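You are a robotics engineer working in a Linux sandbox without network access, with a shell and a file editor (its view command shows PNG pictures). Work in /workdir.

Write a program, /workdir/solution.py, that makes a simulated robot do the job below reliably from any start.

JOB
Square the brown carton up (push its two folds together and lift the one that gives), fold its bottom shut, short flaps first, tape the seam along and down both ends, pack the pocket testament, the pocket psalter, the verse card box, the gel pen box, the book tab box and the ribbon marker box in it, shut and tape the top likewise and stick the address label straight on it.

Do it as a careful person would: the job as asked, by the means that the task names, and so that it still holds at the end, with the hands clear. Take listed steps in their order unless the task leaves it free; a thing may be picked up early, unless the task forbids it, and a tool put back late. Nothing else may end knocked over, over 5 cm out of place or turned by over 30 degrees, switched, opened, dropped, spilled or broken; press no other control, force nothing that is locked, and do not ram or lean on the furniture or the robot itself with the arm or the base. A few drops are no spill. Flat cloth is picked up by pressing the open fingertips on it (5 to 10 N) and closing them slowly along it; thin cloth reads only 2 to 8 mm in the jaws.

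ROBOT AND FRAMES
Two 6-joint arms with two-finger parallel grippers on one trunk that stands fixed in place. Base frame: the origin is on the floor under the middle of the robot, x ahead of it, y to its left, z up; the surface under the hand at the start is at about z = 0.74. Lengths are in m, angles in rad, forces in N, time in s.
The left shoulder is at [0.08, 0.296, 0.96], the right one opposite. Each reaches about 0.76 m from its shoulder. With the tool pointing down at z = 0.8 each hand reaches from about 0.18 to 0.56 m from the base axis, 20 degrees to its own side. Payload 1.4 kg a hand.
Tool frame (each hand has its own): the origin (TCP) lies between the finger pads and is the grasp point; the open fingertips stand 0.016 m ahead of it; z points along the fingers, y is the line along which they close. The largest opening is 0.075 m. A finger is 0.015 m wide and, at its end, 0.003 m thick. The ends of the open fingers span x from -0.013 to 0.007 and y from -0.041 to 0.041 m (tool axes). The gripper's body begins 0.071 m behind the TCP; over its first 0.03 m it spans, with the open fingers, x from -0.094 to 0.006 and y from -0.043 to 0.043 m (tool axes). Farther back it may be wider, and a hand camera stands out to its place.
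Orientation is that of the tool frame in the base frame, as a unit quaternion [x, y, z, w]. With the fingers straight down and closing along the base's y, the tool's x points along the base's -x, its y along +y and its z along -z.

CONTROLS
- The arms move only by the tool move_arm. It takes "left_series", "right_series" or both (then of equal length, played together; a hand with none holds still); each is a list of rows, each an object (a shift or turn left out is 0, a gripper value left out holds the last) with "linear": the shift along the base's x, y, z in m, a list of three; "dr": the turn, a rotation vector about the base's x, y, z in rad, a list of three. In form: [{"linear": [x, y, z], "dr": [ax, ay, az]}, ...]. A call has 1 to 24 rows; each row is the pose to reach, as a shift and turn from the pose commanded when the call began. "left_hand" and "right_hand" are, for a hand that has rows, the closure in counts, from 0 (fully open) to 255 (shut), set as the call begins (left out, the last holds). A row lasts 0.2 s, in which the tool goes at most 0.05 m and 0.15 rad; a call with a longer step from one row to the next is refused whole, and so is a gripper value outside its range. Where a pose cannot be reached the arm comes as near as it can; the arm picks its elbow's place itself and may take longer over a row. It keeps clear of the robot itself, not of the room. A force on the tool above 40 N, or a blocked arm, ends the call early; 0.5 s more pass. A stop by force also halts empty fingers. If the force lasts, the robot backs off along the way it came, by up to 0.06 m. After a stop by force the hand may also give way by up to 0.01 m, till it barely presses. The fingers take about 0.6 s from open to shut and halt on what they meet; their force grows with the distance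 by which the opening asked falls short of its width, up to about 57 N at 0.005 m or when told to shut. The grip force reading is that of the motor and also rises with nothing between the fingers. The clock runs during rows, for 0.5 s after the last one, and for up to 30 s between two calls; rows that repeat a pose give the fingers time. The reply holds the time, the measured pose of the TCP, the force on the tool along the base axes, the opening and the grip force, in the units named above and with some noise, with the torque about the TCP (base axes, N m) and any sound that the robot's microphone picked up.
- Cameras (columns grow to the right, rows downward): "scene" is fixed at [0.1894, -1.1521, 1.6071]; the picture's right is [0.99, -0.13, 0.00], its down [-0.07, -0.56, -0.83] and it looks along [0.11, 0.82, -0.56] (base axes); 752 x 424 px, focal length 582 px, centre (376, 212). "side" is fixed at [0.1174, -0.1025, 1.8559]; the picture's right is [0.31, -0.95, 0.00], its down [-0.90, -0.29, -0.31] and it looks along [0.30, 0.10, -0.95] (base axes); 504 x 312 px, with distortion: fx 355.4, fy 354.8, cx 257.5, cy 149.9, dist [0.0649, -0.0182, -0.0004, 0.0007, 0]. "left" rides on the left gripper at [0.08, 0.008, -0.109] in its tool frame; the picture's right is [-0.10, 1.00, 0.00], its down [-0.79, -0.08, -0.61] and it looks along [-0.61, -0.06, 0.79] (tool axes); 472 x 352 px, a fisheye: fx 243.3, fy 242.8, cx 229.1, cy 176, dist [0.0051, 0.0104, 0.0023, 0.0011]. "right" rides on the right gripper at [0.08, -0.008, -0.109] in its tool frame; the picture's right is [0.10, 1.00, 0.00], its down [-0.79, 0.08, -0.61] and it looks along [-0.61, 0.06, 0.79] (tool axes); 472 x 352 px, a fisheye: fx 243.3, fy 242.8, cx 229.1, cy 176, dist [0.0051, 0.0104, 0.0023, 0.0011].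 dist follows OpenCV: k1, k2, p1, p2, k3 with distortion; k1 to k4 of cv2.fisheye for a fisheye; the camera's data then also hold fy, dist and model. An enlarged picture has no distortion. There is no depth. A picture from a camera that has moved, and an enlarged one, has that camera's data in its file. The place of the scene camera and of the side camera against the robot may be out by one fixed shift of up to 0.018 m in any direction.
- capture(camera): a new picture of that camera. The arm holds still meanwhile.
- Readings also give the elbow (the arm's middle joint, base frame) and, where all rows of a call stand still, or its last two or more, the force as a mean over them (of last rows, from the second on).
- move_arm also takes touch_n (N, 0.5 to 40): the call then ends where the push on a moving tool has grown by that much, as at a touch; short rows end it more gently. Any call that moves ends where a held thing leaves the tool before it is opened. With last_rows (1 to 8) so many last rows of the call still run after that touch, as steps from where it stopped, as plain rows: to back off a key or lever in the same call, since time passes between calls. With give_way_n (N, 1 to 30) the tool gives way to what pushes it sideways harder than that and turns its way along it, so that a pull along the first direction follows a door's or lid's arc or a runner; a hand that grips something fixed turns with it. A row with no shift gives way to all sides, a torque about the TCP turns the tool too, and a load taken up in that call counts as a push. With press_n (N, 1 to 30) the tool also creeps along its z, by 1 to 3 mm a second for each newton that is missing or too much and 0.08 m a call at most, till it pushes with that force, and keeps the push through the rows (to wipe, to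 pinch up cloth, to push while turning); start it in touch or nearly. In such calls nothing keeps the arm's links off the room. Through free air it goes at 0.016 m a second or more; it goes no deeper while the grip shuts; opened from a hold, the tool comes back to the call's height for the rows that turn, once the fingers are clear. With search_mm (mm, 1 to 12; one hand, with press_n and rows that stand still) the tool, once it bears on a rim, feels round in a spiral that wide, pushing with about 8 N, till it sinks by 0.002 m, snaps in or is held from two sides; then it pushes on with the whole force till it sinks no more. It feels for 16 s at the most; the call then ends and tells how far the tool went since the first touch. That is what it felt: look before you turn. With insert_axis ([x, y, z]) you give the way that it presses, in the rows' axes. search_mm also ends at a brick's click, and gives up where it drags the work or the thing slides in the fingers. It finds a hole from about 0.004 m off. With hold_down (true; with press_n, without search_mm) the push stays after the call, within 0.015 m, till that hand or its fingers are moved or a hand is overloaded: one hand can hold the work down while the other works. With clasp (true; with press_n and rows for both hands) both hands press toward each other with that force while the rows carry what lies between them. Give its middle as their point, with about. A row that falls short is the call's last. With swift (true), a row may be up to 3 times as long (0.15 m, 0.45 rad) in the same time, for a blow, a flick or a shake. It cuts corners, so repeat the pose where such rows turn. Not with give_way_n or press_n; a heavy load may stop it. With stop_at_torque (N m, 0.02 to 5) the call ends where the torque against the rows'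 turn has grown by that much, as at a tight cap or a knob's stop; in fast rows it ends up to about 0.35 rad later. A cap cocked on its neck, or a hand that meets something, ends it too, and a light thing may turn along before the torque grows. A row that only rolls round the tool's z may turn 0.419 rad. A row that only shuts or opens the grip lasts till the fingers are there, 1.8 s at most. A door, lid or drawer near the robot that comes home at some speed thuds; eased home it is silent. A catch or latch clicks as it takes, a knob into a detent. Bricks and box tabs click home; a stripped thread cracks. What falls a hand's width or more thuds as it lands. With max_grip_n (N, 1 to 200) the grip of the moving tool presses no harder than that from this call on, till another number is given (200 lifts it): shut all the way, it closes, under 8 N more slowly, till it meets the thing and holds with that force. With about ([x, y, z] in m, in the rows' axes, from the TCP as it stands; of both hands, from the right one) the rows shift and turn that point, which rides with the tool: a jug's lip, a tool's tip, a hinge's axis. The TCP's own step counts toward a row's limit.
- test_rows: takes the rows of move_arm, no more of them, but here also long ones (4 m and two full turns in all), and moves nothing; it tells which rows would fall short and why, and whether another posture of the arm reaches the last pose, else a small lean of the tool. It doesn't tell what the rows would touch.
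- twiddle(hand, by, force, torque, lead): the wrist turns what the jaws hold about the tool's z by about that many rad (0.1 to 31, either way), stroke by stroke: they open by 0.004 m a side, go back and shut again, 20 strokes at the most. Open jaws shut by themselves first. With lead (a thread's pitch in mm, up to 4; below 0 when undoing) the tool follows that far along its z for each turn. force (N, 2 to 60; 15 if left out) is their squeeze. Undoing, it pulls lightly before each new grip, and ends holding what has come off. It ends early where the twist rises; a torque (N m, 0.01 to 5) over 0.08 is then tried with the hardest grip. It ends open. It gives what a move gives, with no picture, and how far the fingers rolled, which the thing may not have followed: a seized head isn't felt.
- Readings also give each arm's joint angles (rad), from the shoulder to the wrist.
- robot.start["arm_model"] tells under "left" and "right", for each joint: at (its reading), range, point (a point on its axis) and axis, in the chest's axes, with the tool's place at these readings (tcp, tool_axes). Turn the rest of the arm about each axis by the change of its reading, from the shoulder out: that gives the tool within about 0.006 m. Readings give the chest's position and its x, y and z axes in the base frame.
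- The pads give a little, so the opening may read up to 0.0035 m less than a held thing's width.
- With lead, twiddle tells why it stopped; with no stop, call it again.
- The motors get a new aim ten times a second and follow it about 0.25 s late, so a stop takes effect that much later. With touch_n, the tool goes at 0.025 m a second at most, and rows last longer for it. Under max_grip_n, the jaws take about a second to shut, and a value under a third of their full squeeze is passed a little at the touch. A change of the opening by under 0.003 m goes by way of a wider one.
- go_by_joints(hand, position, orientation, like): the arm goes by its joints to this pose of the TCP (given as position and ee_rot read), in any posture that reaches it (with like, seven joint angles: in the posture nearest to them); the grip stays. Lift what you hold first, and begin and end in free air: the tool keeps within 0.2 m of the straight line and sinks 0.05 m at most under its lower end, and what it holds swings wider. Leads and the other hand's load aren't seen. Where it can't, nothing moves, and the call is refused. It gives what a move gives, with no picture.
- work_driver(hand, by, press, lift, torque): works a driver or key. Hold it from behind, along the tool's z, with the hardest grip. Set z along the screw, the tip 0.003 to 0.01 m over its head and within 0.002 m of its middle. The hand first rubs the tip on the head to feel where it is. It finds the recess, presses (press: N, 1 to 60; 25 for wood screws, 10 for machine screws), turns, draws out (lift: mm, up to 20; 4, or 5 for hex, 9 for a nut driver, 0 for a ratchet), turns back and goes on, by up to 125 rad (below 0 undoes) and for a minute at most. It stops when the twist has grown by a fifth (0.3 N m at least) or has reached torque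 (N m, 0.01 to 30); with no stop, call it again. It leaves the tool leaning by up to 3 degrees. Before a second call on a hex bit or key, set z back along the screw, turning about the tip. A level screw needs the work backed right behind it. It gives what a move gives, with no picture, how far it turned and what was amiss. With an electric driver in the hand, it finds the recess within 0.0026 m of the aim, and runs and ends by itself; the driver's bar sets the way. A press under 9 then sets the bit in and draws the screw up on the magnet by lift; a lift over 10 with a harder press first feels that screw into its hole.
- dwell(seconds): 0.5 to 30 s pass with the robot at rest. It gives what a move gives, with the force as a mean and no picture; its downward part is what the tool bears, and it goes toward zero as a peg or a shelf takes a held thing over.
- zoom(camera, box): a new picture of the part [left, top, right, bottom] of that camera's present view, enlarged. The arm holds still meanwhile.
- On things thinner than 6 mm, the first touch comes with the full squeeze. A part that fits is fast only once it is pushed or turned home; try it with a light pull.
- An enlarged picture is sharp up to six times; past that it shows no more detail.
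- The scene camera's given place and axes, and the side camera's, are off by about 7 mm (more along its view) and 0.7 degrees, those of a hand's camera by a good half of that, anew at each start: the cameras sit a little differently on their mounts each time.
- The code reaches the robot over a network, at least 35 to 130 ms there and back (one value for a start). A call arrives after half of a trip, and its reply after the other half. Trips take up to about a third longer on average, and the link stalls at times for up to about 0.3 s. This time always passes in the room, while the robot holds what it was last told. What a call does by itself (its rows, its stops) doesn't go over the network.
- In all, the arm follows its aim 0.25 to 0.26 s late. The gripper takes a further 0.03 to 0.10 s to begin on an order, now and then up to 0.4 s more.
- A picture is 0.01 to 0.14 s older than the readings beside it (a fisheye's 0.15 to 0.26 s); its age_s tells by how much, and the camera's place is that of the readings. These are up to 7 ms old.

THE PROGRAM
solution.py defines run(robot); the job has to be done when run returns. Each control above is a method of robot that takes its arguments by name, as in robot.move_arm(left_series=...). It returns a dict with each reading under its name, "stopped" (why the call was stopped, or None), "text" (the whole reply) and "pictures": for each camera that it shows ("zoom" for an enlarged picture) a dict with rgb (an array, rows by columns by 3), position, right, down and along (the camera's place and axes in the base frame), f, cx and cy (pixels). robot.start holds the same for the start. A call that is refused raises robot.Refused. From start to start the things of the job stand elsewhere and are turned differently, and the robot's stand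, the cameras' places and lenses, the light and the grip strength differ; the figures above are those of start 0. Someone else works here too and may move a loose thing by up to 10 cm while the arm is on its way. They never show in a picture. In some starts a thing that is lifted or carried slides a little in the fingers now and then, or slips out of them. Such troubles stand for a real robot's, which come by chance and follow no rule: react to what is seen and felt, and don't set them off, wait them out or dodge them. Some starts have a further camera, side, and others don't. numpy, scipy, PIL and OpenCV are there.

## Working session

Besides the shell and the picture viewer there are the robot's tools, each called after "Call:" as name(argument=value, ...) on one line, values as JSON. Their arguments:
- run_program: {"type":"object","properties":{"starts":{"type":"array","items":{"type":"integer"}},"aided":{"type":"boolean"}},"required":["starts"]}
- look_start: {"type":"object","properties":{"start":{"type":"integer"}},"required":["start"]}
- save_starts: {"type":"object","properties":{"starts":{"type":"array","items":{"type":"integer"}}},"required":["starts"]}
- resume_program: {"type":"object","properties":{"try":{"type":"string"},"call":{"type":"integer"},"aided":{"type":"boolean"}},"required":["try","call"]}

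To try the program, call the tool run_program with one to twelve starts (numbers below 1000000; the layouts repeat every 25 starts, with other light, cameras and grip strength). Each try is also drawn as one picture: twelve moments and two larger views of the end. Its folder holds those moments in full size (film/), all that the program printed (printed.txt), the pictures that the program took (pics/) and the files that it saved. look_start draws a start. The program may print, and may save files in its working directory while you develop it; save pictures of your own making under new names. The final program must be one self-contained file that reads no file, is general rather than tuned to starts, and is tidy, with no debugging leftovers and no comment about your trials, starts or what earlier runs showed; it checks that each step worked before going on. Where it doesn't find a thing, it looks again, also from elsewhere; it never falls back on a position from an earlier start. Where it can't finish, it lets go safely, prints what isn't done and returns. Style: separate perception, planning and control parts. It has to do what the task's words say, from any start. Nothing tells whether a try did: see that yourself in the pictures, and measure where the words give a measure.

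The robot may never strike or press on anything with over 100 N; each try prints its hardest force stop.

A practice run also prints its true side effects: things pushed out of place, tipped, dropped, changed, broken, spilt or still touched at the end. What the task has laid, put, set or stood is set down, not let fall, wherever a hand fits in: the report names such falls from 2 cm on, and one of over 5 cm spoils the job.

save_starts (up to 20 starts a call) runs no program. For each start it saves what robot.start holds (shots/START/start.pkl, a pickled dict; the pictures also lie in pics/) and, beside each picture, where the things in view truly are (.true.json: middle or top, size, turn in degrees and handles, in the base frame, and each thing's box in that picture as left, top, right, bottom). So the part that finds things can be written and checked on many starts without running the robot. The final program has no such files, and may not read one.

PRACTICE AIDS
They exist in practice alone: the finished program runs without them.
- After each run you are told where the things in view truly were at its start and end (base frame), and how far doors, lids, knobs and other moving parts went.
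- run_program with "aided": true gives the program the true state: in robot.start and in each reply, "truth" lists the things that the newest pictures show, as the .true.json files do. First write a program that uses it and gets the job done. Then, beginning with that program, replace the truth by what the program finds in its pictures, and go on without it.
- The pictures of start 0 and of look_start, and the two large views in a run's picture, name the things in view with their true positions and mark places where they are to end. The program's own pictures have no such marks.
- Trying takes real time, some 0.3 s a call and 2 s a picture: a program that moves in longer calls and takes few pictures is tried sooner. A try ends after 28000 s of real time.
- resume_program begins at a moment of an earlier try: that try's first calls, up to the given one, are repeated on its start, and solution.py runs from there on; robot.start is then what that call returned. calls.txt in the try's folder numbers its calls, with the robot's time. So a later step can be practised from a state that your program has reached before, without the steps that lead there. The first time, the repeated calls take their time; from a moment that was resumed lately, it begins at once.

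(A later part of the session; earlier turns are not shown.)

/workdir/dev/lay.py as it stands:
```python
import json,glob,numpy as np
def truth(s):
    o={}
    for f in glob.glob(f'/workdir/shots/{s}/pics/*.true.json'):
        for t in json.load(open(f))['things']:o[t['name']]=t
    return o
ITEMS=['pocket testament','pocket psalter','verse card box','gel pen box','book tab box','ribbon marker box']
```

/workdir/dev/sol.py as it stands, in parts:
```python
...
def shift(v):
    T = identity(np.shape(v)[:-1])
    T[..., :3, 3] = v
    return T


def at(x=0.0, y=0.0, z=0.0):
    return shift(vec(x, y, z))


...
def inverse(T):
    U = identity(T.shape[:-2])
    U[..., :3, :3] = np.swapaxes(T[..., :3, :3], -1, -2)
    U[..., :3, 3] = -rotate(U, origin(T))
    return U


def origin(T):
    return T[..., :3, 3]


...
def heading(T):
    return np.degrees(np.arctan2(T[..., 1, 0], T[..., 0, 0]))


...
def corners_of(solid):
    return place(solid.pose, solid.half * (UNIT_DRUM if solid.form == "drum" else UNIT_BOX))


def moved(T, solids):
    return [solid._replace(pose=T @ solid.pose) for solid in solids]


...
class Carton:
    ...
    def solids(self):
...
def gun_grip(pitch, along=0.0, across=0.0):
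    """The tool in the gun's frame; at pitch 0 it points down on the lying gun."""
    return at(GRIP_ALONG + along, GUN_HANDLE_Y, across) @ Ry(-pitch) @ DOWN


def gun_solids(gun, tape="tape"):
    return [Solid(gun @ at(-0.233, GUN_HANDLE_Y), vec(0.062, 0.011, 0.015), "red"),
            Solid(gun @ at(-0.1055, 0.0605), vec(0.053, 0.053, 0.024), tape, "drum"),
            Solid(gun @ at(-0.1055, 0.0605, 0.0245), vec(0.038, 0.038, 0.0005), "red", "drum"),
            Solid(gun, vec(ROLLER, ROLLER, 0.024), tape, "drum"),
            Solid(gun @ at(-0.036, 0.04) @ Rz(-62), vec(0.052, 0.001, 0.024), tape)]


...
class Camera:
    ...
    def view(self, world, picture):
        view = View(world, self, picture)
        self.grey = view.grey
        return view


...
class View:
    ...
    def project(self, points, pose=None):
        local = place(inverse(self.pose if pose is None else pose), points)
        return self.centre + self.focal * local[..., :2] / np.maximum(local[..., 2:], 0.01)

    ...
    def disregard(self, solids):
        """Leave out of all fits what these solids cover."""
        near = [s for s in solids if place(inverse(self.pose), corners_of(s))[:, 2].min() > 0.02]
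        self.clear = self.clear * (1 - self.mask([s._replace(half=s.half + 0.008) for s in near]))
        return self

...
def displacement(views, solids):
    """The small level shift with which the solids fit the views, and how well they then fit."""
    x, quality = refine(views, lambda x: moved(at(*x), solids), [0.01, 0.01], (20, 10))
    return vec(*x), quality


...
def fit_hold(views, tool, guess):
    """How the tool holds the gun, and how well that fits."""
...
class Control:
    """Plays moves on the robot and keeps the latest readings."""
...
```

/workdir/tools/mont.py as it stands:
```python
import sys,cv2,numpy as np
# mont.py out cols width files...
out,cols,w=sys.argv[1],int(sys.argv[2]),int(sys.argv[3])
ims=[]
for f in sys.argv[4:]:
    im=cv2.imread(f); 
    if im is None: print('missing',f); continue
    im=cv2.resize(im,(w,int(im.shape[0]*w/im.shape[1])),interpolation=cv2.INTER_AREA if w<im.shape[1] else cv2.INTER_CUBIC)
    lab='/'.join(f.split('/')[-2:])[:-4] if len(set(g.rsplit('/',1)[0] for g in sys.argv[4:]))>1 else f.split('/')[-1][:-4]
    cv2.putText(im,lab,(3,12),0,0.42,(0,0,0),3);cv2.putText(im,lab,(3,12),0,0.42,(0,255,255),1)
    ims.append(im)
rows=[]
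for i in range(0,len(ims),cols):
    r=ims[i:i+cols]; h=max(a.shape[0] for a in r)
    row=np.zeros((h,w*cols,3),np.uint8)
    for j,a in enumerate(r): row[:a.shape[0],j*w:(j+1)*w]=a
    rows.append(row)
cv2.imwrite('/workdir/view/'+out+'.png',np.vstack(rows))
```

```bash
cd /workdir; python3 tools/mont.py a 2 752 runs/105_start517/film/09_930s.png runs/105_start517/film/10_1154s.png; grep -n -i "edge" src/*.py | cut -c1-170
```

```text
src/30_things.py:167:    table_edge: float = None                        # its x, on the robot's side
src/42_fitting.py:39:# Points of a model's outline, as weights of its corners, with the edges found for them.
src/42_fitting.py:40:Edges = namedtuple("Edges", "weights pixels normals sought")
src/42_fitting.py:72:def find_edges(view, solids, reach):
src/42_fitting.py:93:    return Edges(*(np.vstack(column) for column in zip(nothing, *found)), sought)
src/42_fitting.py:96:def misfit(view, edges, corners, pose=None):
src/42_fitting.py:97:    return ((view.project(edges.weights @ corners, pose) - edges.pixels) * edges.normals).sum(1)
src/42_fitting.py:101:    """The small changes x for which model(x) fits the edges, and the share of them that agree."""
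src/42_fitting.py:104:        edges = [find_edges(view, model(x), reach) for view in views]
src/42_fitting.py:108:            return np.concatenate([misfit(*pair, corners) for pair in zip(views, edges)] + [x / spread])
src/42_fitting.py:112:    return x, (np.abs(fit.fun[:-len(x)]) < 3).sum() / max(sum(e.sought for e in edges), 25)
src/42_fitting.py:200:    The glossy tape has no fixed colour, but at both its edges it differs from the card.
src/42_fitting.py:212:                edge = norm(tone[:, 7:] - tone[:, :-7]) > 0.06
src/42_fitting.py:213:                taped.append((edge[:, 24:] & edge[:, :-24]).any(1))
src/42_fitting.py:247:                                  for view, found in zip(views, edges)])
src/42_fitting.py:253:        edges = [find_edges(view, flat_solids(ground), reach) for view, ground in zip(views, grounds)]
src/42_fitting.py:261:                 for view, found in zip(views, edges)]
src/42_fitting.py:265:def table_edge(views, flat):
src/42_fitting.py:266:    """The x up to which the table reaches toward the robot, in the views that look over its edge."""
src/45_scout.py:34:        world.zone = (world.table_edge + 0.1, x + 0.06, min(y - 0.1, 0.02), y - 0.01)
src/45_scout.py:63:        world.fixed, world.table_edge = fixed_solids(world.carton), table_edge(views, world.carton)
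src/52_plan_carton.py:157:    """Whether the carton keeps off the table's edge, over which a push would tip it."""
src/52_plan_carton.py:158:    return place(world.carton.ground, vec(-HALF_WIDTH, [-0.085, 0.085]))[:, 0].min() > world.table_edge
src/52_plan_carton.py:176:    top_edge = SHORT_HINGE if carton.tumbles % 2 else HALF_WIDTH
src/52_plan_carton.py:183:        spot = at(-nearer, 0, top_edge - margin - spread / 2 * max(abs(cos(left_dip)), abs(cos(right_dip))))
src/52_plan_carton.py:212:        margin=(0.55 * top_edge, 0.023, 0.66 * top_edge), nearer=(0.022 * (carton.tumbles == 2), -0.012, 0.03),
src/52_plan_carton.py:296:    down its flap, so there a slanted flank bears on the free edge until the tip takes over.
src/70_job.py:264:        require(stands_firm(world), "the carton stands over the table's edge")
```

View /workdir/view/a.png

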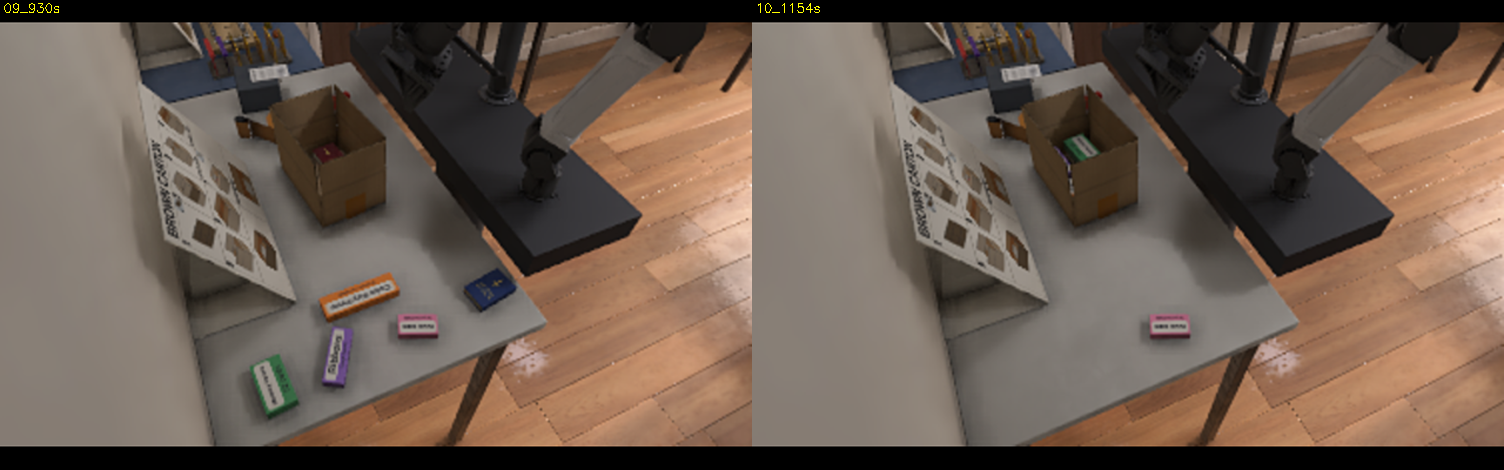

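```bash
cd /workdir; W=150 tools/lg 516 105 '== step 4' '== step 5' | head -16; grep -h " find_hold\| hold " runs/105_start5*/log.txt | grep true | cut -c1-90 | awk '{print $3,$4,$5}' | tr '\n' ';'; echo; cat src/54_plan_tape.py
```

```text
== step 4 call 174 377s cpu 40 tape the bottom
 *177 gun tilt 0/0 home -2,-3,0 true 3,-5,0 q .78 0s
 plan take_gun 1.71 .0s pitch=20 rear=66 slide=0 lag=1 
 *180 stayed True q .72@1 0s
 #181 take_gun.lower r:e[-1 0 1] F[0 0 2] | c[.31,-.048,.866] y-94.0 t90 fb=53
 #182 None r:e[0 1 0] F[-2 0 1] w=.0218 | c[.31,-.048,.866] y-94.0 t90 fb=53
 #184 take_gun.swivel r:e[-4 -1 -15] F[-5 1 -1] ROLL[304 -338 -150] t-0 d[-8 -2 -19]T57 | c[.31,-.048,.866] y-94.0 t90 bb=52 fb=53
 #185 None r:e[-4 -1 -15] F[-4 0 0] w=.0207 ROLL[305 -338 -150] t-0 d[-9 -2 -19]T57 | c[.31,-.048,.866] y-94.0 t90 bb=52 fb=53
 #186 take_gun.lift r:e[-5 0 -25] F[4 0 -7] ROLL[284 -334 -122] t1 d[-11 0 -21]T62 | c[.31,-.048,.866] y-94.0 t90 bb=52 fb=53
 plan show_gun 3.01 .0s y=-.04 z=.095 tilt=40 
 *193 hold 138 -4 53 true [-11. 5. 4.] tilt 78/81 yaw 64/76.0 q .98@11 .79@6 .63 0s
 plan show_gun 1.49 .0s y=-.27 z=.03 tilt=40 
 plan tack 1.04 .2s hold_y=.0822 hold_lean=40 start_y=-.00505 run_tilt=45.6 
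 *197 stayed False q .69@6 0s
 plan show_gun 1.49 .0s y=-.27 z=.03 tilt=40 
 *204 carton 401,-59,-4 t1 w91 53/53/84/80 true 3,-2,-1 t1 w89 53/52/90/90 q .87 0s
156 3 -2;155 3 -3;157 -0 -12;145 3 -13;144 -3 -13;144 -4 -13;154 2 -15;153 1 -15;153 -2 -17;150 -1 -19;151 0 -19;151 -2 -18;155 4 -18;155 1 -21;156 3 -21;146 3 -11;148 -3 -18;148 -3 -17;161 8 -14;166 -2 -27;161 -3 -10;153 3 -5;153 -0 -9;154 -0 -12;165 1 -13;164 -2 -12;165 -4 -17;149 3 -7;149 -2 -10;149 -3 -7;154 0 -22;153 -1 -23;152 0 -23;147 3 -19;147 -0 -22;146 -1 -20;162 6 -18;164 4 -22;163 5 -20;154 5 -15;154 3 -16;155 3 -17;138 -4 53;144 -13 41;145 -13 37;147 -14 29;164 0 -19;164 -0 -19;164 -1 -22;155 1 -11;155 -2 -10;154 -3 -8;149 3 -10;149 -2 -12;148 -2 -8;149 6 -14;148 5 -10;149 3 -14;147 4 -9;147 2 -9;148 1 -11;152 5 -2;155 2 -16;155 0 -10;149 2 -1;150 -1 -9;152 -2 -14;
# ======================================================================================
# Planning: the tape gun
# ======================================================================================

LEFT_END_PUSH, SEAM_PUSH, RIGHT_END_PUSH = 6.0, 12.0, 9.0      # the roller's, to make the tape stick
END_TILT = 57                       # of the gun, such that the blade stays off the right wall


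def bearing_gun(world, gun, grip, force=(0, 0, 0), weight=GUN_WEIGHT):
    """What to aim at so that the held gun gets to a pose and its roller exerts the force."""
    arm, (roller, balance) = world.arms["right"], place(inverse(grip), [(0, 0, 0), GUN_BALANCE])
    return arm.pressing(arm.pressing(gun @ grip, (0, 0, weight), balance), force, roller)


def work_pitch(world):
    """The least pitch of the grip at which the roller comfortably reaches the left end wall."""
    for pitch in range(148, 169, 4):
        crest = rolling(replace(world, hold=(pitch,)), [(END_WALL + ROLLER, 0, 12, -3.5, 0)])
        if world.arms["right"].posture(crest.paths["right"])[1] > 0.27:
            break
    return pitch


def swivel(gun, hold, pitch, rear, slide, lag):
    """The tool's path from a grip on the lying gun to the hold, the roller's end on the table."""
    share, foot = np.linspace(0, 1, 20), at(ROLLER, 0, -GUN_HALF_WIDTH)
    reared = gun @ at(slide * share) @ foot @ Ry(rear * share) @ inverse(foot)
    return reared @ gun_grip(pitch + (hold[0] - pitch) * share ** lag, hold[1], hold[2] * share)


def plan_take_gun(world):
    """Grip the handle lightly and rear the gun up, so that it swivels to the working grip."""
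    arm, hold = world.arms["right"], (work_pitch(world), 0, 0)
    work = dict(touch=("table",), ignore=("gun",))

    def build(**values):
        way = swivel(world.gun, hold, **values)
        return {"hover": Move({"right": at(z=0.06) @ way[0]}, opening={"right": 0.05}),
                "lower": Move({"right": way[0]}, 0.02, 1, touch=("table", "gun")),
                "swivel": Move({"right": arm.pressing(way[1:], (0, 0, GUN_WEIGHT / 2))}, 0.015, 2, **work),
                "lift": Move({"right": at(z=0.06) @ way[-1]}, 0.015, **work)}

    return Planner(world).tune(build, pitch=(20, -15, 35), rear=(66, 55, 78), slide=(0, -0.03, 0.08), lag=(1, 1, 1.8))


def plan_put_gun(world):
    """The reverse of taking it. The hand first sinks without turning, lest it turn the gun upright."""
    arm, grip = world.arms["right"], gun_grip(*world.hold)
    work = dict(touch=("table",))

    def build(rear, sink, **values):
        way = swivel(world.gun_home, world.hold - (sink, 0, 0), rear=rear, **values)[::-1]
        steeper = swivel(world.gun_home, world.hold, rear=rear + sink, **values)[-1]
        landed = at(z=steeper[2, 3] - way[0, 2, 3]) @ way[0]
        pressed = arm.pressing(way, vec(z=-np.linspace(3, -1.5, len(way))))
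        lowered = Contact(vec(), origin(way[3]), vec(z=-1), slack=0.03)
        return {"hover": Move({"right": bearing_gun(world, at(z=0.045) @ landed @ inverse(grip), grip)}),
                "land": Move({"right": landed}, 0.008, 2, **work),
                "sink": Move({"right": pressed[:4]}, 0.012, 1, feel={"right": lowered}, **work),
                "swivel": Move({"right": pressed[4:]}, 0.015, 2, **work),
                "free": Move({"right": at(z=0.06) @ way[-1]}, 0.03, opening={"right": 0.05}, **work)}

    return Planner(replace(world, load={})).tune(build, pitch=(20, -15, 35), rear=(54, 46, 59),
                                                 sink=(12, 11, 21), slide=(0.02, -0.02, 0.11), lag=(1, 1, 1.6))


def plan_fetch_gun(world):
    """Lift the stray gun as it lies, gripped close to its balance, and lay it flat in its place."""
    near = ("table", "feeder", "carton")

    def tuned(flip):
        def build(pitch, along, yaw):
            grip = gun_grip(pitch, along) @ Rz(flip)
            home = world.gun_home @ shift(GUN_BALANCE) @ Rz(yaw) @ inverse(shift(GUN_BALANCE))
            carried = dict(touch=near, ignore=("gun",))
            return {"hover": Move({"right": at(z=0.02) @ world.gun @ at(z=0.04) @ grip}, opening={"right": 0.06}),
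                    "lower": Move({"right": world.gun @ grip}, 0.01, 1, touch=(*near, "gun")),
                    "lift": Move({"right": bearing_gun(world, at(z=0.06) @ world.gun, grip)}, 0.012, **carried),
                    "over": Move({"right": bearing_gun(world, at(z=0.06) @ home, grip)}, **carried),
                    "land": Move({"right": at(z=0.003) @ home @ grip}, 0.008, 2, **carried)}

        return Planner(world).tune(build, pitch=(15, -35, 45), along=(0.04, 0.02, 0.045), yaw=(0, -50, 50))

    return max(tuned(0), tuned(180), key=lambda plan: min(plan.room, 0.8) - abs(plan.values["yaw"]) / 100)


def rolling(world, stations, step=0.006, rest=0, beyond=0.004, jolt=0.033):
    """Lead the roller through stations (y, z, tilt, force y, force z) in the seam's plane.

    It is aimed a little beyond the seam, since the gun's weight and the push swing it toward the robot.
    """
    mouth, grip = world.carton.mouth, gun_grip(*world.hold)
    y, z, tilt, force_y, force_z = np.array(stations, float).T
    gun = mouth @ at(beyond - 0.0007 * force_z, y, z) @ Ry(90) @ Rz(tilt)
    force = rotate(mouth, vec(0, force_y, force_z))
    contact = Contact(origin(inverse(grip)), origin(gun[-1]), unit(force[-1]), jolt=jolt)
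    return Move({"right": bearing_gun(world, gun, grip, force)}, step, rest, touch=("carton",),
                ignore=("packed",), feel={"right": contact} if force[-1].any() else {})


def plan_show_gun(world, y=-0.04, z=0.095):
    """Hold the gun over the line of the seam."""
    def build(y, z, tilt):
        return {"hover": Move(rolling(world, [(y, z, tilt, 0, 0)]).paths)}

    return Planner(world).tune(build, y=(y, y - 0.08, y + 0.04), z=(z, z, 0.12), tilt=(40, 20, 60))


def plan_nudge(world, way):
    """Push the carton that far to the left with the gun's roller."""
    wall = -END_WALL - ROLLER

    def build(z, tilt):
        push = rolling(world, [(wall - 0.02, z, tilt, 0, 0), (wall + way, z, tilt, 2, 0),
                               (wall + way - 0.025, z, tilt, 0, 0), (wall + way - 0.03, 0.03, tilt, 0, 0)])
        return {"hover": Move(rolling(world, [(wall - 0.025, 0.03, tilt, 0, 0)]).paths),
                "push": replace(push, ignore=("carton", "packed"))}

    return Planner(world).tune(build, z=(-0.04, -0.05, -0.025), tilt=(END_TILT, 45, 70))


def run_out(world, start_y, start_tilt, run_tilt):
    """Set the roller down on the seam, and roll it to the right end and off it."""
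    y, tilt = np.linspace((start_y, start_tilt), (0.008 - END_WALL, run_tilt), 4).T
    moves = {"touch": rolling(world, [(start_y, ROLLER, start_tilt, 0, force) for force in (0, -4)], rest=1),
             "press": rolling(world, [(start_y, ROLLER, start_tilt, 0, -SEAM_PUSH)], 0.008, 1)}
    for leg in range(4):
        moves[f"roll {leg}"] = rolling(world, [(y[leg], ROLLER, tilt[leg], 0, -SEAM_PUSH)],
                                       jolt=0.02 if leg else 0.007)
    moves["over"] = rolling(world, [(-END_WALL - 0.008, ROLLER + 0.004, END_TILT, 0, -2),
                                    (-END_WALL - ROLLER - 0.012, ROLLER, END_TILT, 0, 0)])
    return moves


def plan_tack(world):
    """Two fingertips shut the long flaps while a short strip is laid toward the right."""
    mouth, left = world.carton.mouth, world.arms["left"]

    def build(hold_y, hold_lean, start_y, run_tilt):
        def fingers(z, force):
            tool = mouth @ at(0, hold_y, z) @ Rx(-hold_lean) @ Rz(-90) @ DOWN @ FROM_TIP
            return left.pressing(tool, vec(z=-np.asarray(force)))

        return {"hover": Move({"left": fingers(0.085, 0)}, opening={"left": 0.066}),
                "hold": Move({"left": fingers([0.05, 0.025, 0], [0, 6, 18])}, 0.008, 1, touch=("carton",)),
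                "near": rolling(world, [(start_y, 0.06, run_tilt, 0, 0)]),
                **run_out(world, start_y, run_tilt, run_tilt)}

    shut = replace(world, carton=world.carton.with_upper_flaps(90, 90, 90, 90))
    return Planner(shut).tune(build, hold_y=(0.08, 0.06, 0.09), hold_lean=(40, 25, 55),
                              start_y=(0, -0.025, 0.02), run_tilt=(45, 25, 60))


def plan_strip(world):
    """The left hand steadies the carton while a strip is laid up the left wall and along the seam."""
    mouth, left = world.carton.mouth, world.arms["left"]
    wall = END_WALL + ROLLER

    def build(hold_y, hold_yaw, hold_lean, tilt, run_tilt):
        spread = min(0.07, 0.018 / max(abs(sin(hold_yaw)), 0.1))

        def fingers(z, force):
            tool = mouth @ at(-0.06, hold_y, z) @ Rz(hold_yaw) @ Ry(-hold_lean) @ DOWN @ FROM_TIP
            return left.pressing(tool, vec(z=-np.asarray(force)))

        return {"hover": Move({"left": fingers(0.04, 0)}, opening={"left": spread}),
                "hold": Move({"left": fingers([0.005, 0], [0, 17])}, 0.008, 1, touch=("carton",)),
                "near": rolling(world, [(0, 0.05, run_tilt, 0, 0), (wall + 0.02, 0.035, tilt + 10, 0, 0),
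                                        (wall + 0.02, -0.046, tilt, 0, 0)], 0.02),
                "meet": rolling(world, [(wall, -0.046, tilt, -3, 0)], rest=1),
                "set": rolling(world, [(wall, -0.046, tilt, -LEFT_END_PUSH, 0)], rest=1),
                "up": rolling(world, [(wall, -0.01, tilt, -LEFT_END_PUSH, 0)]),
                "crest": rolling(world, [(wall + 0.006, -0.002, tilt, 0, 0),
                                         (wall + 0.006, ROLLER + 0.008, tilt, 0, 0),
                                         (END_WALL - 0.018, ROLLER + 0.008, tilt, 0, 0)]),
                **run_out(world, END_WALL - 0.018, tilt, run_tilt)}

    return Planner(world).tune(build, hold_y=(0.073, 0.03, 0.08), hold_yaw=(-52, -68, -10),
                               hold_lean=(71, 50, 73), tilt=(10, 5, 13), run_tilt=(45, 25, 60))


def plan_strip_end(world):
    """The left hand backs the carton up while the strip is led down the right wall and cut."""
    mouth, left = world.carton.mouth, world.arms["left"]
    wall = -END_WALL - ROLLER

    def build(lean, roll, depth, tilt):
        def fingers(gap, force, lift=0.0):
            spot = mouth @ at(0, END_WALL + gap, lift - depth - 0.035 * abs(sin(roll)))
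            tool = spot @ Ry(roll) @ Rx(-lean) @ Rz(90) @ DOWN @ at(0.004) @ FROM_TIP
            return left.pressing(tool, rotate(mouth, vec(y=-force)))

        def both(gap, z, tilt, force, step=0.006, rest=1, beyond=0.003):
            move = rolling(world, [(wall - gap, z, tilt, force, 0)], step, rest, beyond)
            return replace(move, paths={**move.paths, "left": fingers(0.003 + gap / 2, 0.9 * force)})

        return {"hover": Move({"left": fingers(0.025, 0, 0.01)}, opening={"left": 0.07}),
                "round": both(0.012, -0.02, tilt, 0, 0.008, 0),
                "near": both(0, -0.02, tilt, 0, 0.008, 0),
                "meet": both(0, -0.02, tilt, 3),
                "set": both(0, -0.014, tilt, 0.7 * RIGHT_END_PUSH),
                "press": both(0, -0.012, tilt, RIGHT_END_PUSH),
                "down": both(0, -0.053, tilt, RIGHT_END_PUSH),
                "cut": both(0, -0.056, 32, 5, 0.012, beyond=-0.006),
                "off": both(0.04, -0.05, 35, 0, 0.015, 0),
                "up": rolling(world, [(wall - 0.035, 0.03, 45, 0, 0)], 0.02)}

    return Planner(world).tune(build, lean=(55, 40, 75), roll=(0, -30, 30), depth=(0.03, 0.018, 0.04),
                               tilt=(END_TILT, 52, 65))
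```

```bash
cd /workdir; grep -n "def find_hold" -A42 src/45_scout.py; grep -n "def gun_grip" -A8 src/*.py; grep -n "def hold_gun" -A8 src/*.py; grep -h -B7 -m1 "find_hold" runs/105_start515/log.txt runs/105_start518/log.txt | cut -c1-120; ls runs/105_start516/see*hold*; cat dev/fake.py | head -60
```

```text
126:    def find_hold(self):
127-        """See how the gun sits in the right hand."""
128-        world, control = self.world, self.control
129-        control.begin(plan_show_gun(world))
130-        gun = moved(control.tool("right"), world.load["right"])
131-        views = [self.sight_along_seam(world.carton.mouth @ at(0, -0.03, 0.07), 0.26, 0.38, tilt, swing, gun)
132-                 .disregard(world.carton.solids()) for tilt, swing in ((65, 0), (55, -15))]
133-        hold, quality = fit_hold(views, control.tool("right"), world.hold)
134-        require(quality > self.FOUND / 2, "the tape gun is not to be seen in the hand")
135-        world.hold_gun(hold)
136-
137-    def find_label(self):
138-        world = self.world
139-        for stance in self.STANCES:
140-            views = [self.look("right", origin(world.feeder), stance[0] - 0.13, *stance)]
141-            rough = search(views, lambda top: label_solids(top) + feeder_solids(top), world.feeder, 0.15, 30)
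142-            label, quality = locate(views, label_solids, rough, 0.012, 6)
143-            if quality > self.FOUND:
144-                world.feeder = label
145-                return
146-        raise Setback("the label is not to be seen on its feeder")
147-
148-    def find_pinch(self, guess):
149-        """How the right hand pinches the label, seen against the carton; None if it holds none."""
150-        world, control, mouth = self.world, self.control, self.world.carton.mouth
151-        control.go(Move(laying(mouth, guess, -0.03, 0.08)))
152-        views = [self.sight_along_seam(mouth @ at(0, 0.01, 0.03), 0.17, 0.3, tilt, swing,
153-                                       label_solids(control.tool("right") @ inverse(label_grip(*guess))))
154-                 for tilt, swing in ((42, 0), (32, 25))]
155-        pinch, quality = fit_pinch(views, control.tool("right"), guess)
156-        return pinch if quality > self.FOUND else None
157-
158-    def label_on_carton(self):
159-        """The label's pose on the carton's top, or None."""
160-        mouth = self.world.carton.mouth
161-        self.control.stand_back("right")
162-        for stance in self.STANCES:
163-            view = self.look("left", origin(mouth), 0.17, *stance)
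164-            label, quality = locate([view], label_solids, mouth @ Rz(90), 0.06, 60)
165-            if quality > self.FOUND:
166-                return label
167-        return None
168-
src/30_things.py:119:def gun_grip(pitch, along=0.0, across=0.0):
src/30_things.py-120-    """The tool in the gun's frame; at pitch 0 it points down on the lying gun."""
src/30_things.py-121-    return at(GRIP_ALONG + along, GUN_HANDLE_Y, across) @ Ry(-pitch) @ DOWN
src/30_things.py-122-
src/30_things.py-123-
src/30_things.py-124-def gun_solids(gun, tape="tape"):
src/30_things.py-125-    return [Solid(gun @ at(-0.233, GUN_HANDLE_Y), vec(0.062, 0.011, 0.015), "red"),
src/30_things.py-126-            Solid(gun @ at(-0.1055, 0.0605), vec(0.053, 0.053, 0.024), tape, "drum"),
src/30_things.py-127-            Solid(gun @ at(-0.1055, 0.0605, 0.0245), vec(0.038, 0.038, 0.0005), "red", "drum"),
src/30_things.py:177:    def hold_gun(self, hold):
src/30_things.py-178-        self.gun, self.hold = None, np.array(hold, float)
src/30_things.py-179-        self.load["right"] = gun_solids(inverse(gun_grip(*hold)))
src/30_things.py-180-
src/30_things.py-181-    def obstacles(self):
src/30_things.py-182-        groups = {name: item_solids(name, ground) for name, ground in self.items.items()}
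src/30_things.py-183-        groups["table"], groups["fixed"] = self.fixed[:1], self.fixed[1:]
src/30_things.py-184-        groups["packed"] = [solid for name, berth in self.packed.items()
src/30_things.py-185-                            for solid in item_solids(name, self.carton.ground @ berth)]
  *182 stayed True q 0.78@2 0s
  #183 take_gun.lower r:e[ 0  1 -1] F[-1  0  2]  | carton[0.293, 0.038, 0.866] y-84.0 t90 fb=52 gun[0.409, -0.223, 0.769
  #184 None r:e[ 0  0 -1] F[0 1 0] w=0.0218  | carton[0.293, 0.038, 0.866] y-84.0 t90 fb=52 gun[0.409, -0.223, 0.769] y-
  #186 take_gun.swivel r:e[ -3  -1 -29] F[-4  0 -1] ROLL[ 220 -359 -172] t-4 d[10  7 13]T67  | carton[0.293, 0.038, 0.86
  #187 None r:e[ -3  -1 -29] F[-4 -1 -2] w=0.0217 ROLL[ 221 -359 -171] t-4 d[10  7 13]T67  | carton[0.293, 0.038, 0.866]
  #188 take_gun.lift r:e[ -4   0 -27] F[  0  -1 -10] ROLL[ 211 -359 -126] t-4 d[11  5 11]T69  | carton[0.293, 0.038, 0.8
 plan show_gun 2.90 0.0s y=-0.04 z=0.095 tilt=40 
  *195 find_hold 162 6 -18 true [10. -3. -0.] tilt 88/87 yaw 92/92.0 q 0.76@4 0.87@7 0.48 0s
--
  *177 stayed True q 0.76@4 0s
  #178 take_gun.lower r:e[-1  0  1] F[ 0 -1  2]  | carton[0.314, -0.047, 0.866] y-89.0 t90 bb=52 fb=52 gun[0.513, -0.362
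  #179 None r:e[0 0 1] F[1 0 0] w=0.0222  | carton[0.314, -0.047, 0.866] y-89.0 t90 bb=52 fb=52 gun[0.513, -0.363, 0.769
  #181 take_gun.swivel r:e[ -5   1 -21] F[-1  0 -1] ROLL[ 296 -365 -160] t1 d[-1  6  2]T67  | carton[0.314, -0.047, 0.86
  #182 None r:e[ -4   0 -22] F[-3  0 -1] w=0.0217 ROLL[ 296 -364 -160] t1 d[-1  5  3]T67  | carton[0.314, -0.047, 0.866]
  #183 take_gun.lift r:e[ -4   1 -25] F[ 1 -1 -8] ROLL[ 281 -359 -123] t2 d[-1  5  1]T71  | carton[0.314, -0.047, 0.866]
 plan show_gun 2.90 0.0s y=-0.04 z=0.095 tilt=40 
  *191 find_hold 155 1 -11 true [ 4. -2.  1.] tilt 88/92 yaw 96/96.0 q 0.82@9 0.92@7 0.52 0s
runs/105_start516/see_0193_find_hold.pkl
runs/105_start516/see_0242_find_hold.pkl
runs/105_start516/see_0255_find_hold.pkl
runs/105_start516/see_0268_find_hold.pkl
"""worlds built from the saved truth, for offline planning"""
import sys;sys.path.insert(0,'/workdir/dev')
from sol import *
import lay,pickle,time
np.set_printoptions(precision=3,suppress=True,linewidth=200)
PARKQ={'left':np.array([.3,-.4,.2,1.2,0,0]),'right':np.array([-.3,-.4,.2,1.2,0,0])}
def world(s,seed=None):
    t=lay.truth(s);w=World();c=t['brown carton']
    if seed is not None:
        r=np.random.default_rng(seed);w.arms={h:Arm(h,r.normal(0,.8,18)*Arm.ERROR_SPREAD) for h in HANDS}
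    w.carton=Carton(on_table(*c['centre'][:2],c['yaw']+90));w.fixed=fixed_solids(w.carton)
    w.items={n:on_table(*t[n]['centre'][:2],t[n]['yaw']+90) for n in ITEMS}
    l=t['address label'];w.feeder=shift(l['centre'])@Rz(l['yaw']+90)
    w.gun=pickle.load(open('/workdir/dev/guns.pkl','rb'))[s] if s!=14 else at(.5,-.33,.769)
    for h in HANDS:w.aim[h]=w.arms[h].frames(PARKQ[h])[-1]
    return w
def explain(P,moves,lim=.95,n_=2):
    tools,opening=dict(P.tools),dict(P.world.opening);o=[]
    for n,m in moves.items():
        opening.update(m.opening);r=P.rooms(m,tools,opening)
        names=[h[0]+'.'+k for h in HANDS if h in m.paths for k in('joint','free','work','self')]+['arms']
        for k,a in zip(names,r):
            if a.min()<lim:
                x=''
                if 'joint' in k: h='left' if k[0]=='l' else 'right';x=np.degrees(P.world.arms[h].posture(path(m.paths[h])[a.argmin()])[0]).round().astype(int)
                if 'free' in k or 'work' in k:
                    h='left' if k[0]=='l' else 'right';A=P.world.arms[h];T=path(m.paths[h])[a.argmin()];B=np.vstack([A.balls(A.posture(T)[0],opening[h]),place(T,P.loads[h][0])]);rad=np.r_[BALL_RADIUS,P.loads[h][1]];I=BODY_BALLS if 'work' in k else np.arange(2,len(rad))
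                    g,nm,i=min(((d:=gaps(B[I],rad[I],G)).min(),nm,I[d.argmin()]) for nm,G in {**P.obstacles,'stand':STAND}.items() if nm not in m.ignore and (nm in m.touch)==('work' in k))
                    x='(%s/%s)'%('load' if i>=len(BALL_LINK) else 'finger' if BALL_FINGER[i] else f'L{BALL_LINK[i]}' if BALL_LINK[i]<6 else 'cam' if BALL_CENTRE[i,0]>0 else 'body',nm.split()[-1])
                o.append(f'{n}:{k}[{a.argmin()}]={a.min():.2f}{x}')
        tools.update({h:path(p)[-1] for h,p in m.paths.items()})
    return ' '.join(o[:n_])
def fmt(v): return ' '.join(f'{k}={x:.3g}' for k,x in v.items())
```

```bash
cd /workdir; sed -n 96,150p src/42_fitting.py; grep -n "def fit_hold" -A22 src/42_fitting.py; grep -n "see_" -B12 -A6 dev/rig.py | sed -n 1,60p | cut -c1-200; ls dev/*hold*
```

```text
def misfit(view, edges, corners, pose=None):
    return ((view.project(edges.weights @ corners, pose) - edges.pixels) * edges.normals).sum(1)


def refine(views, model, spread, reaches=(12, 6, 4)):
    """The small changes x for which model(x) fits the edges, and the share of them that agree."""
    x = np.zeros(len(spread))
    for reach in reaches:
        edges = [find_edges(view, model(x), reach) for view in views]

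        def residuals(x):
            corners = all_corners(model(x))
            return np.concatenate([misfit(*pair, corners) for pair in zip(views, edges)] + [x / spread])

        fit = least_squares(residuals, x, x_scale=spread, loss="cauchy", f_scale=reach / 4, max_nfev=15)
        x = fit.x
    return x, (np.abs(fit.fun[:-len(x)]) < 3).sum() / max(sum(e.sought for e in edges), 25)


def displacement(views, solids):
    """The small level shift with which the solids fit the views, and how well they then fit."""
    x, quality = refine(views, lambda x: moved(at(*x), solids), [0.01, 0.01], (20, 10))
    return vec(*x), quality


def nudged(pose, x):
    return pose @ at(x[0], x[1]) @ Rz(x[2])


def locate(views, model, guess, reach, spin):
    """The pose of a rigid thing that lies on the table, and how well it fits (0 to 1)."""
    pose = search(views, model, guess, reach, spin)
    x, quality = refine(views, lambda x: model(nudged(pose, x)), [0.01, 0.01, 5])
    return nudged(pose, x), quality


def coverage(views, solids):
    """The solid angles of the solids' pictures that have their colour, and that have not."""
    areas = np.zeros(2)
    for view in views:
        for colour in {solid.colour for solid in solids} - {None}:
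            mask = view.mask([solid for solid in solids if solid.colour == colour]) * view.clear
            right = (mask * view.shade(colour)).sum()
            areas += np.array([right, mask.sum() - right]) / view.focal ** 2
    return areas


def agreement(views, solids):
    return coverage(views, solids) @ (1, -1)


def fit_carton(views, guess, reach):
    """The carton's pose and angles near those guessed, and how well they fit."""
    ground = search(views, lambda ground: replace(guess, ground=ground).solids(), guess.ground, reach, 15 + 250 * reach)

160:def fit_hold(views, tool, guess):
161-    """How the tool holds the gun, and how well that fits."""
162-    def model(hold):
163-        return gun_solids(tool @ inverse(gun_grip(*hold)), "card")      # gloss makes the roll pale
164-
165-    trials = [guess + (pitch, along, 0) for pitch in range(-40, 31, 4) for along in (-0.015, 0, 0.015)]
166-    hold = max(trials, key=lambda trial: agreement(views, model(trial)))
167-    x, quality = refine(views, lambda x: model(hold + x), [3, 0.004, 0.002])
168-    return hold + x, quality
169-
170-
171-def fit_pinch(views, tool, guess):
172-    """How the tool pinches the label, which may droop, and how well that fits."""
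173-    def model(x):
174-        return label_solids(tool @ inverse(label_grip(*x)))
175-
176-    trials = [np.r_[guess, droop] + (yaw, 0, 0, 0) for yaw in range(-30, 31, 3) for droop in (-20, -10, 0, 10)]
177-    rough = max(trials, key=lambda trial: agreement(views, model(trial)))
178-    x, quality = refine(views, lambda x: model(rough + x), [5, 0.004, 0.004, 5], (25, 12, 6))
179-    return (rough + x)[:3], quality
180-
181-
182-def fit_leaning_gun(views, rough):
109-        if name=='find_packed':return str(r)+(' '+err(w.packed[a[0]],Rz(90),180)+(' true '+err(w.carton.ground@w.packed[a[0]],P(a[0]),180) if a[0] in T else '') if r else '')
110-        if name=='sights':return str(r)+(' true '+err(w.items[a[0]],P(a[0]),180) if a[0] in T else '')
111-        if name=='label_on_carton':return None if r is None else err(inverse(w.carton.mouth)@r,Rz(90))
112-        if name=='find_pinch':return str(a[0][0].round())+' -> '+str(None if r is None else (r*(1,1e3,1e3)).round(1))
113-        return r
114-def logged(name):
115-    def g(s,*a,**k):
116-        r=e=None;t=time.process_time();n=len(s.pics);before=pickle.dumps(s.world);del Q[:]
117-        try:r=getattr(Scout,name)(s,*a,**k)
118-        except Setback as x:e=x
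119-        R=s.control.robot;o=s.compare(name,a,r);j=JOB[0]
120-        print(f'  {"?" if e else "*"}{R.n} {name} {o} q',*Q,f'{time.process_time()-t:.0f}s');del Q[:]
121:        if s.pics[n:]:pickle.dump(dict(pics=s.pics[n:],args=a,truth=R.truth,S=getattr(j,'S',None),before=before,after=pickle.dumps(s.world),reply={k:v for k,v in s.control.reply.items() if k!='pic
122-        del s.pics[n:]
123-        if OPT.get('lean'):
124-            if name in('stayed','sees_packed'):return True
125-            if name=='bare_parts':return set()
126-            if name=='find_carton' and e:return []
127-        if e:raise els: cannot access 'dev/*hold*': No such file or directory
```

```bash
cd /workdir; ls -t dev/*.py | head -30 | tr '\n' ' '; grep -ln "find_hold" dev/*.py; cat dev/replay.py 2>/dev/null | head -40; sed -n 95,108p dev/rig.py | cut -c1-330
```

```text
dev/sol.py dev/drystubs.py dev/fuzz_pack.py dev/offline.py dev/solution_101.py dev/dry.py dev/pk2.py dev/pk.py dev/edge.py dev/rig.py dev/xunder.py dev/xstand2.py dev/xstand.py dev/xstick.py dev/xcrack.py dev/t21.py dev/pv.py dev/fake.py dev/rig_old.py dev/t20.py dev/t19.py dev/feas.py dev/t14.py dev/lay.py dev/t13.py dev/t12.py dev/steps.py dev/t11.py dev/ctl.py dev/t10.py dev/rig.py
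dev/sol.py
dev/solution_101.py
dev/xstick.py
        if name=='find_carton':
            o=f"{err(w.carton.ground,np.eye(4))} {cs(w.carton)}"
            if T:
                t=T['brown carton'];k=[c.tumbles for c in a or[w.carton] if (abs(t['tilt']-90)<30)==c.tumbles%2];c=true_carton(T,(k or[w.carton.tumbles])[0]);o+=f" true {err(w.carton.ground,c.ground)} {cs(c)}"
                if OPT.get('lean') and(r is None or c.tumbles!=w.carton.tumbles or norm(origin(c.ground)-origin(w.carton.ground))>.008 or abs(c.wall-w.carton.wall)>6 or c.tumbles%2 and np.abs(np.subtract(c.upper_flaps,w.carton.upper_flaps)).max()>25):
                    w.carton=c;o+=' LEANED'
            return o
        if name=='find_gun':return 'tilt %.0f/%s home '%(np.degrees(np.arccos(min(1,w.gun[2,2]))),T.get('red tape gun',{}).get('tilt'))+err(w.gun,w.gun if w.gun_home is None else w.gun_home)+(' true '+err(w.gun,P('red tape gun',0)@at(.1415,-.0505)) if 'red tape gun' in T else '')
        if name=='find_hold':
            G=s.control.tool('right')@inverse(gun_grip(*w.hold));t=R.seen.get('red tape gun')
            return '%.0f %.0f %.0f'%tuple(w.hold*(1,1e3,1e3))+(f" true {((origin(G@at(-.1415,.0505))-origin(P('red tape gun')))*1e3).round()} tilt {np.degrees(np.arccos(abs(G[2,2]))):.0f}/{t['tilt']} yaw {heading(G):.0f}/{t['yaw']}" if t else '')
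        if name=='find_label':return err(w.feeder,P('address label')) if 'address label' in T else ''
        if name=='overview':return ' '.join(err(g,P(n),180) for n,g in w.items.items() if n in T)
        if name=='find_item':OPT['item']=a[0];return err(w.items[a[0]],np.eye(4),180)+(' true '+err(w.items[a[0]],P(a[0]),180) if a[0] in T else '')
```

```bash
cd /workdir; sed -n 121p dev/rig.py | cut -c150-400; grep -n "pics.append\|pics+=" dev/rig.py | cut -c1-250; grep -n "class View" -A32 src/40_perception.py; grep -n "def disregard" -A8 src/40_perception.py; sed -n 1,125p src/45_scout.py
```

```text
v for k,v in s.control.reply.items() if k!='pictures'}),open(f'see_{R.n:04d}_{name}.pkl','wb'))
87:        c=s.cameras[h];p=s.control.zoom(h,c.box(s.world,X,r));s.pics.append(dict(pic=p,cam=pickle.dumps(c),world=pickle.dumps(s.world)));return c.view(s.world,p)
61:class View:
62-    """A picture: from where it was taken, its colours, and where the robot hides things in it."""
63-
64-    def __init__(self, world, camera, picture):
65-        arm = world.arms[camera.hand]
66-        self.hand, self.mount = camera.hand, camera.mount
67-        self.q = arm.solve(camera_reading(picture) @ inverse(camera.mount))[0]
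68-        self.sag = arm.sag(self.q)
69-        self.pose = self.pose_on(arm)
70-        self.focal, self.centre = picture["f"], np.array([picture["cx"], picture["cy"]]) - 0.5
71-        self.rgb = cv2.GaussianBlur(picture["rgb"].astype(np.float32), (0, 0), 0.8)
72-        chroma, light = -np.diff(np.log(self.rgb + 4), axis=-1), self.rgb.mean(-1)
73-        self.grey = grey_of(chroma, light, camera.grey)
74-        self.chroma = chroma - self.grey
75-        self.rgb *= np.exp(np.cumsum(np.r_[0, self.grey])).astype(np.float32)
76-        self.light = light / np.median(light[(norm(self.chroma) < 0.1) & (light > np.median(light))])
77-        self.clear = 1 - self.robot_mask(world)
78-        self.shades = {}
79-
80-    def pose_on(self, arm):
81-        return arm.tool(self.q, self.sag) @ self.mount @ arm.camera_twist
82-
83-    def project(self, points, pose=None):
84-        local = place(inverse(self.pose if pose is None else pose), points)
85-        return self.centre + self.focal * local[..., :2] / np.maximum(local[..., 2:], 0.01)
86-
87-    def blank(self):
88-        return np.zeros(self.rgb.shape[:2], np.float32)
89-
90-    def mask(self, solids):
91-        mask = self.blank()
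92-        for solid in solids:
93-            hull = cv2.convexHull(np.int32(16 * self.project(corners_of(solid))))
97:    def disregard(self, solids):
98-        """Leave out of all fits what these solids cover."""
99-        near = [s for s in solids if place(inverse(self.pose), corners_of(s))[:, 2].min() > 0.02]
100-        self.clear = self.clear * (1 - self.mask([s._replace(half=s.half + 0.008) for s in near]))
101-        return self
102-
103-    def into(self, carton):
104-        """Heed only what is seen through the open carton's rim, where the card warms the light."""
105-        rim = Solid(carton.mouth @ at(z=FLAP), vec(HALF_WIDTH, HALF_LENGTH, 0))
class Scout:
    """Leads the hand cameras to where they see a thing, and enters what they find in the world."""

    FOUND = 0.4         # the least share of a model's outline that must be seen

    def __init__(self, control):
        self.control, self.world = control, control.world
        self.cameras = {hand: Camera(control.robot.start, hand) for hand in HANDS}
        self.unsettled = ()     # the states that the carton may be in, for as long as it is not found

    def glance(self, hand, target, radius):
        """A view of a ball round the target, from where the hand is."""
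        camera = self.cameras[hand]
        return camera.view(self.world, self.control.zoom(hand, camera.box(self.world, target, radius)))

    def look(self, hand, target, radius, *stance):
        self.control.begin(plan_look(self.world, hand, target, *stance))
        return self.glance(hand, target, radius)

    def stayed(self, solids, hands):
        """Whether a thing is still where it was, as the hands that have come close see it."""
        corners = all_corners(solids)
        middle = corners.mean(0)
        views = [self.glance(hand, middle, norm(corners - middle).max() + 0.04) for hand in hands]
        offset, quality = displacement(views, solids)
        return quality > self.FOUND and norm(offset) < 0.006

    # ---- the first look round ----

    def survey(self):
        self.calibrate()
        world = self.world
        x, y, _ = origin(world.carton.ground)
        world.zone = (world.table_edge + 0.1, x + 0.06, min(y - 0.1, 0.02), y - 0.01)
        world.gun = on_table(x + 0.14, y - 0.4) @ at(z=GUN_HALF_WIDTH)
        world.feeder = on_table(x, y - 0.5) @ at(z=LABEL_HEIGHT)
        self.find_gun()
        self.find_label()
        world.gun_home = world.gun
        self.control.stand_back("right")
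        self.overview(ITEMS)

    def calibrate(self):
        """Find the flat carton, and from many views of it the errors of both arms."""
        world = self.world
        table, sheet = fixed_solids(Carton(on_table(0.36, 0.03)))
        table = table._replace(pose=at(z=0.06) @ table.pose)        # with what is not yet known on it
        world.fixed = [table, sheet]
        wide = [self.look(hand, vec(0.43, y, TABLE), 0.4, 0.4, 20) for hand, y in (("right", -0.3), ("left", 0.2))]
        ground = settle(wide, search(wide, flat_solids, on_table(0.41, 0.03), 0.2, 40))
        world.fixed = [table, fixed_solids(Carton(ground))[1]]
        middle, views = origin(ground @ at(y=-HALF_WIDTH)), []
        for hand, s in SIDE.items():
            for distance, tilt, swing, roll in CALIBRATION_LOOKS:
                try:
                    views.append(self.look(hand, middle, 0.27, distance, tilt, s * swing, s * roll))
                except Setback:
                    self.control.withdraw()
            self.control.begin(plan_look(world, hand, vec(0.43, 0.38 * s, TABLE), 0.4, 20))
        arms, ground, qualities = calibrate(views, ground)
        require(np.sum(qualities > 0.3) >= 15, "the views of the flat carton disagree")
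        world.arms, world.carton = arms, Carton(ground)
        world.fixed, world.table_edge = fixed_solids(world.carton), table_edge(views, world.carton)

    # ---- the carton ----

    def carton_views(self, wide):
        """Two views of the carton, with the hands out of the way; wide ones are taken from above."""
        world, middle = self.world, origin(self.world.carton.middle)
        self.control.stand_back()
        if wide:
            views = [self.look("left", middle, 0.45, 0.42, 25, swing) for swing in (-25, 25)]
        else:
            views = [self.glance("left", middle, 0.3),
                     self.look("left", middle, 0.3, 0.36, 60, -40) if "right" in world.load else
                     self.glance("right", middle, 0.3)]
        others = [s for name, group in world.obstacles().items() if name in ("gun", *world.items) for s in group]
        others += [s for hand, load in world.load.items() for s in moved(world.tool(hand), load)]
        return [view.disregard(others) for view in views]

    def find_carton(self, *states):
        """See where the carton is and in which of the states; gives the views."""
        states = self.unsettled = states or self.unsettled or [self.world.carton]
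        for wide, reaches in ((False, (0.04, 0.14)), (True, (0.04, 0.25))):
            views = self.carton_views(wide)
            for reach in reaches:
                fits = [fit_carton(views, state, reach) for state in states]
                fits += [(replace(carton, bottom=state.bottom, top=state.top), quality)
                         for (carton, quality), state in zip(fits, states)]
                # Brown things behind the carton must not pass for a flap, so misses count more than hits.
                carton, quality = max(fits, key=lambda fit: coverage(views, fit[0].solids()) @ (1, -3))
                if quality > self.FOUND:
                    self.world.carton, self.unsettled = carton, ()
                    return views
        raise Setback("the carton is not to be seen")

    def bare_parts(self, views):
        """The parts of the upper end that are seen to lack tape."""
        return {part for part, share in taped_shares(views, self.world.carton).items() if share < 0.9}

    # ---- the gun and the label ----

    STANCES = ((0.33, 20), (0.4, 35, 30), (0.4, 35, -30))

    def find_gun(self):
        world, views = self.world, []
        for stance, spin in zip(self.STANCES, (50, 180, 180)):
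            views.append(self.look("right", origin(world.gun @ at(-0.14, 0.05)), stance[0] - 0.06, *stance))
            lying = on_table(*origin(world.gun)[:2], heading(world.gun)) @ at(z=GUN_HALF_WIDTH)
            gun, quality = locate(views, gun_solids, lying, 0.15, spin)
            if quality > 0.6:
                world.gun = gun
                return
        gun, quality = fit_leaning_gun(views, gun)
        require(quality > self.FOUND, "the tape gun is not to be seen")
        world.gun = gun

    def sight_along_seam(self, target, radius, distance, tilt, swing, held):
        """The left hand's view of a thing that is held over the seam, trued by the carton in it."""
        carton, target = self.world.carton, origin(target)
        along_seam = heading(carton.ground) - 90 - bearing(self.world, "left", target)
        view = self.look("left", target, radius, distance, tilt, along_seam + swing)
        view.pose = shift(-displacement([copy(view).disregard(held)], carton.solids())[0]) @ view.pose
        return view
```

```bash
cd /workdir; tools/bak pre106 >/dev/null; cat > dev/holds.py <<'E'
from fake import *
import glob,sys,sol
from copy import copy
def load(f):
    d=pickle.load(open(f,'rb'));w0=pickle.loads(d['before']);views=[]
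    for p in d['pics']:
        w=pickle.loads(p['world']);v=pickle.loads(p['cam']).view(w,p['pic'])
        held=moved(w.tool('right'),w.load['right'])
        v.pose=shift(-displacement([copy(v).disregard(held)],w.carton.solids())[0])@v.pose
        views.append(v.disregard(w.carton.solids()))
    c=Control.__new__(Control);c.world=w;c.reply=d['reply']
    return d,w0,w,views,c.tool('right')
def report(d,tool,hold,q):
    G=tool@inverse(gun_grip(*hold));t=d['truth'].get('red tape gun')
    return '%.0f %.0f %.0f'%tuple(hold*(1,1e3,1e3))+f" e{((origin(G@at(-.1415,.0505))-t['centre'])*1e3).round().astype(int)} y{heading(G)-t['yaw']:.0f} q{q:.2f}"
if __name__=='__main__':
    for f in sorted(sum((glob.glob(g) for g in sys.argv[1:]),[])):
        d,w0,w,views,tool=load(f)
        print(f[5:17].replace('start',''),f[-18:-14],'%.0f %.0f %.0f'%tuple(w0.hold*(1,1e3,1e3)),'|',report(d,tool,pickle.loads(d['after']).hold,0),'|',report(d,tool,*fit_hold(views,tool,w0.hold)))
E
tools/py dev/holds.py 'runs/105_start516/see*hold.pkl' 'runs/105_start515/see*hold.pkl'
tools/py - <<'E'
from holds import *
d,w0,w,views,tool=load('runs/105_start516/see_0193_find_hold.pkl')
ims=[]
for v,p in zip(views,d['pics']):
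    im=p['pic']['rgb'].copy()
    for h,c in ((w0.hold,(0,0,255)),(pickle.loads(d['after']).hold,(0,255,0))):
        for s in gun_solids(tool@inverse(gun_grip(*h))):
            cv2.polylines(im,[cv2.convexHull(np.int32(v.project(corners_of(s))))],True,c,1)
    ims.append(cv2.resize(im,(640,int(640*im.shape[0]/im.shape[1]))))
H=max(i.shape[0] for i in ims)
cv2.imwrite('view/a.png',np.hstack([np.pad(i,((0,H-i.shape[0]),(0,0),(0,0))) for i in ims])[...,::-1])
E
```

```text
105_515 0195 164 0 0 | 162 6 -18 e[ 2 -4  0] y0 q0.00 | 162 6 -18 e[ 2 -4  0] y0 q0.48
105_515 0239 162 6 -18 | 164 4 -22 e[ 1  0 -1] y3 q0.00 | 164 4 -22 e[ 1  0 -1] y3 q0.52
105_515 0285 164 4 -22 | 163 5 -20 e[ 0 -1  0] y1 q0.00 | 163 5 -20 e[ 0 -1  0] y1 q0.73
105_515 0548 148 0 0 | 154 5 -15 e[-2 -3 -1] y0 q0.00 | 154 5 -15 e[-2 -3 -1] y0 q0.57
105_515 0589 154 5 -15 | 154 3 -16 e[-2 -2 -1] y1 q0.00 | 154 3 -16 e[-2 -2 -1] y1 q0.67
105_515 0634 154 3 -16 | 155 3 -17 e[-2 -1 -1] y1 q0.00 | 155 3 -17 e[-2 -1 -1] y1 q0.65
105_516 0193 152 0 0 | 138 -4 53 e[2 1 4] y-12 q0.00 | 138 -4 53 e[2 1 4] y-12 q0.63
105_516 0242 138 -4 53 | 144 -13 41 e[7 2 2] y-8 q0.00 | 144 -13 41 e[7 2 2] y-8 q0.67
105_516 0255 144 -13 41 | 145 -13 37 e[9 2 2] y-6 q0.00 | 145 -13 37 e[9 2 2] y-6 q0.86
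105_516 0268 145 -13 37 | 147 -14 29 e[14  2  1] y-3 q0.00 | 147 -14 29 e[14  2  1] y-3 q0.72
```

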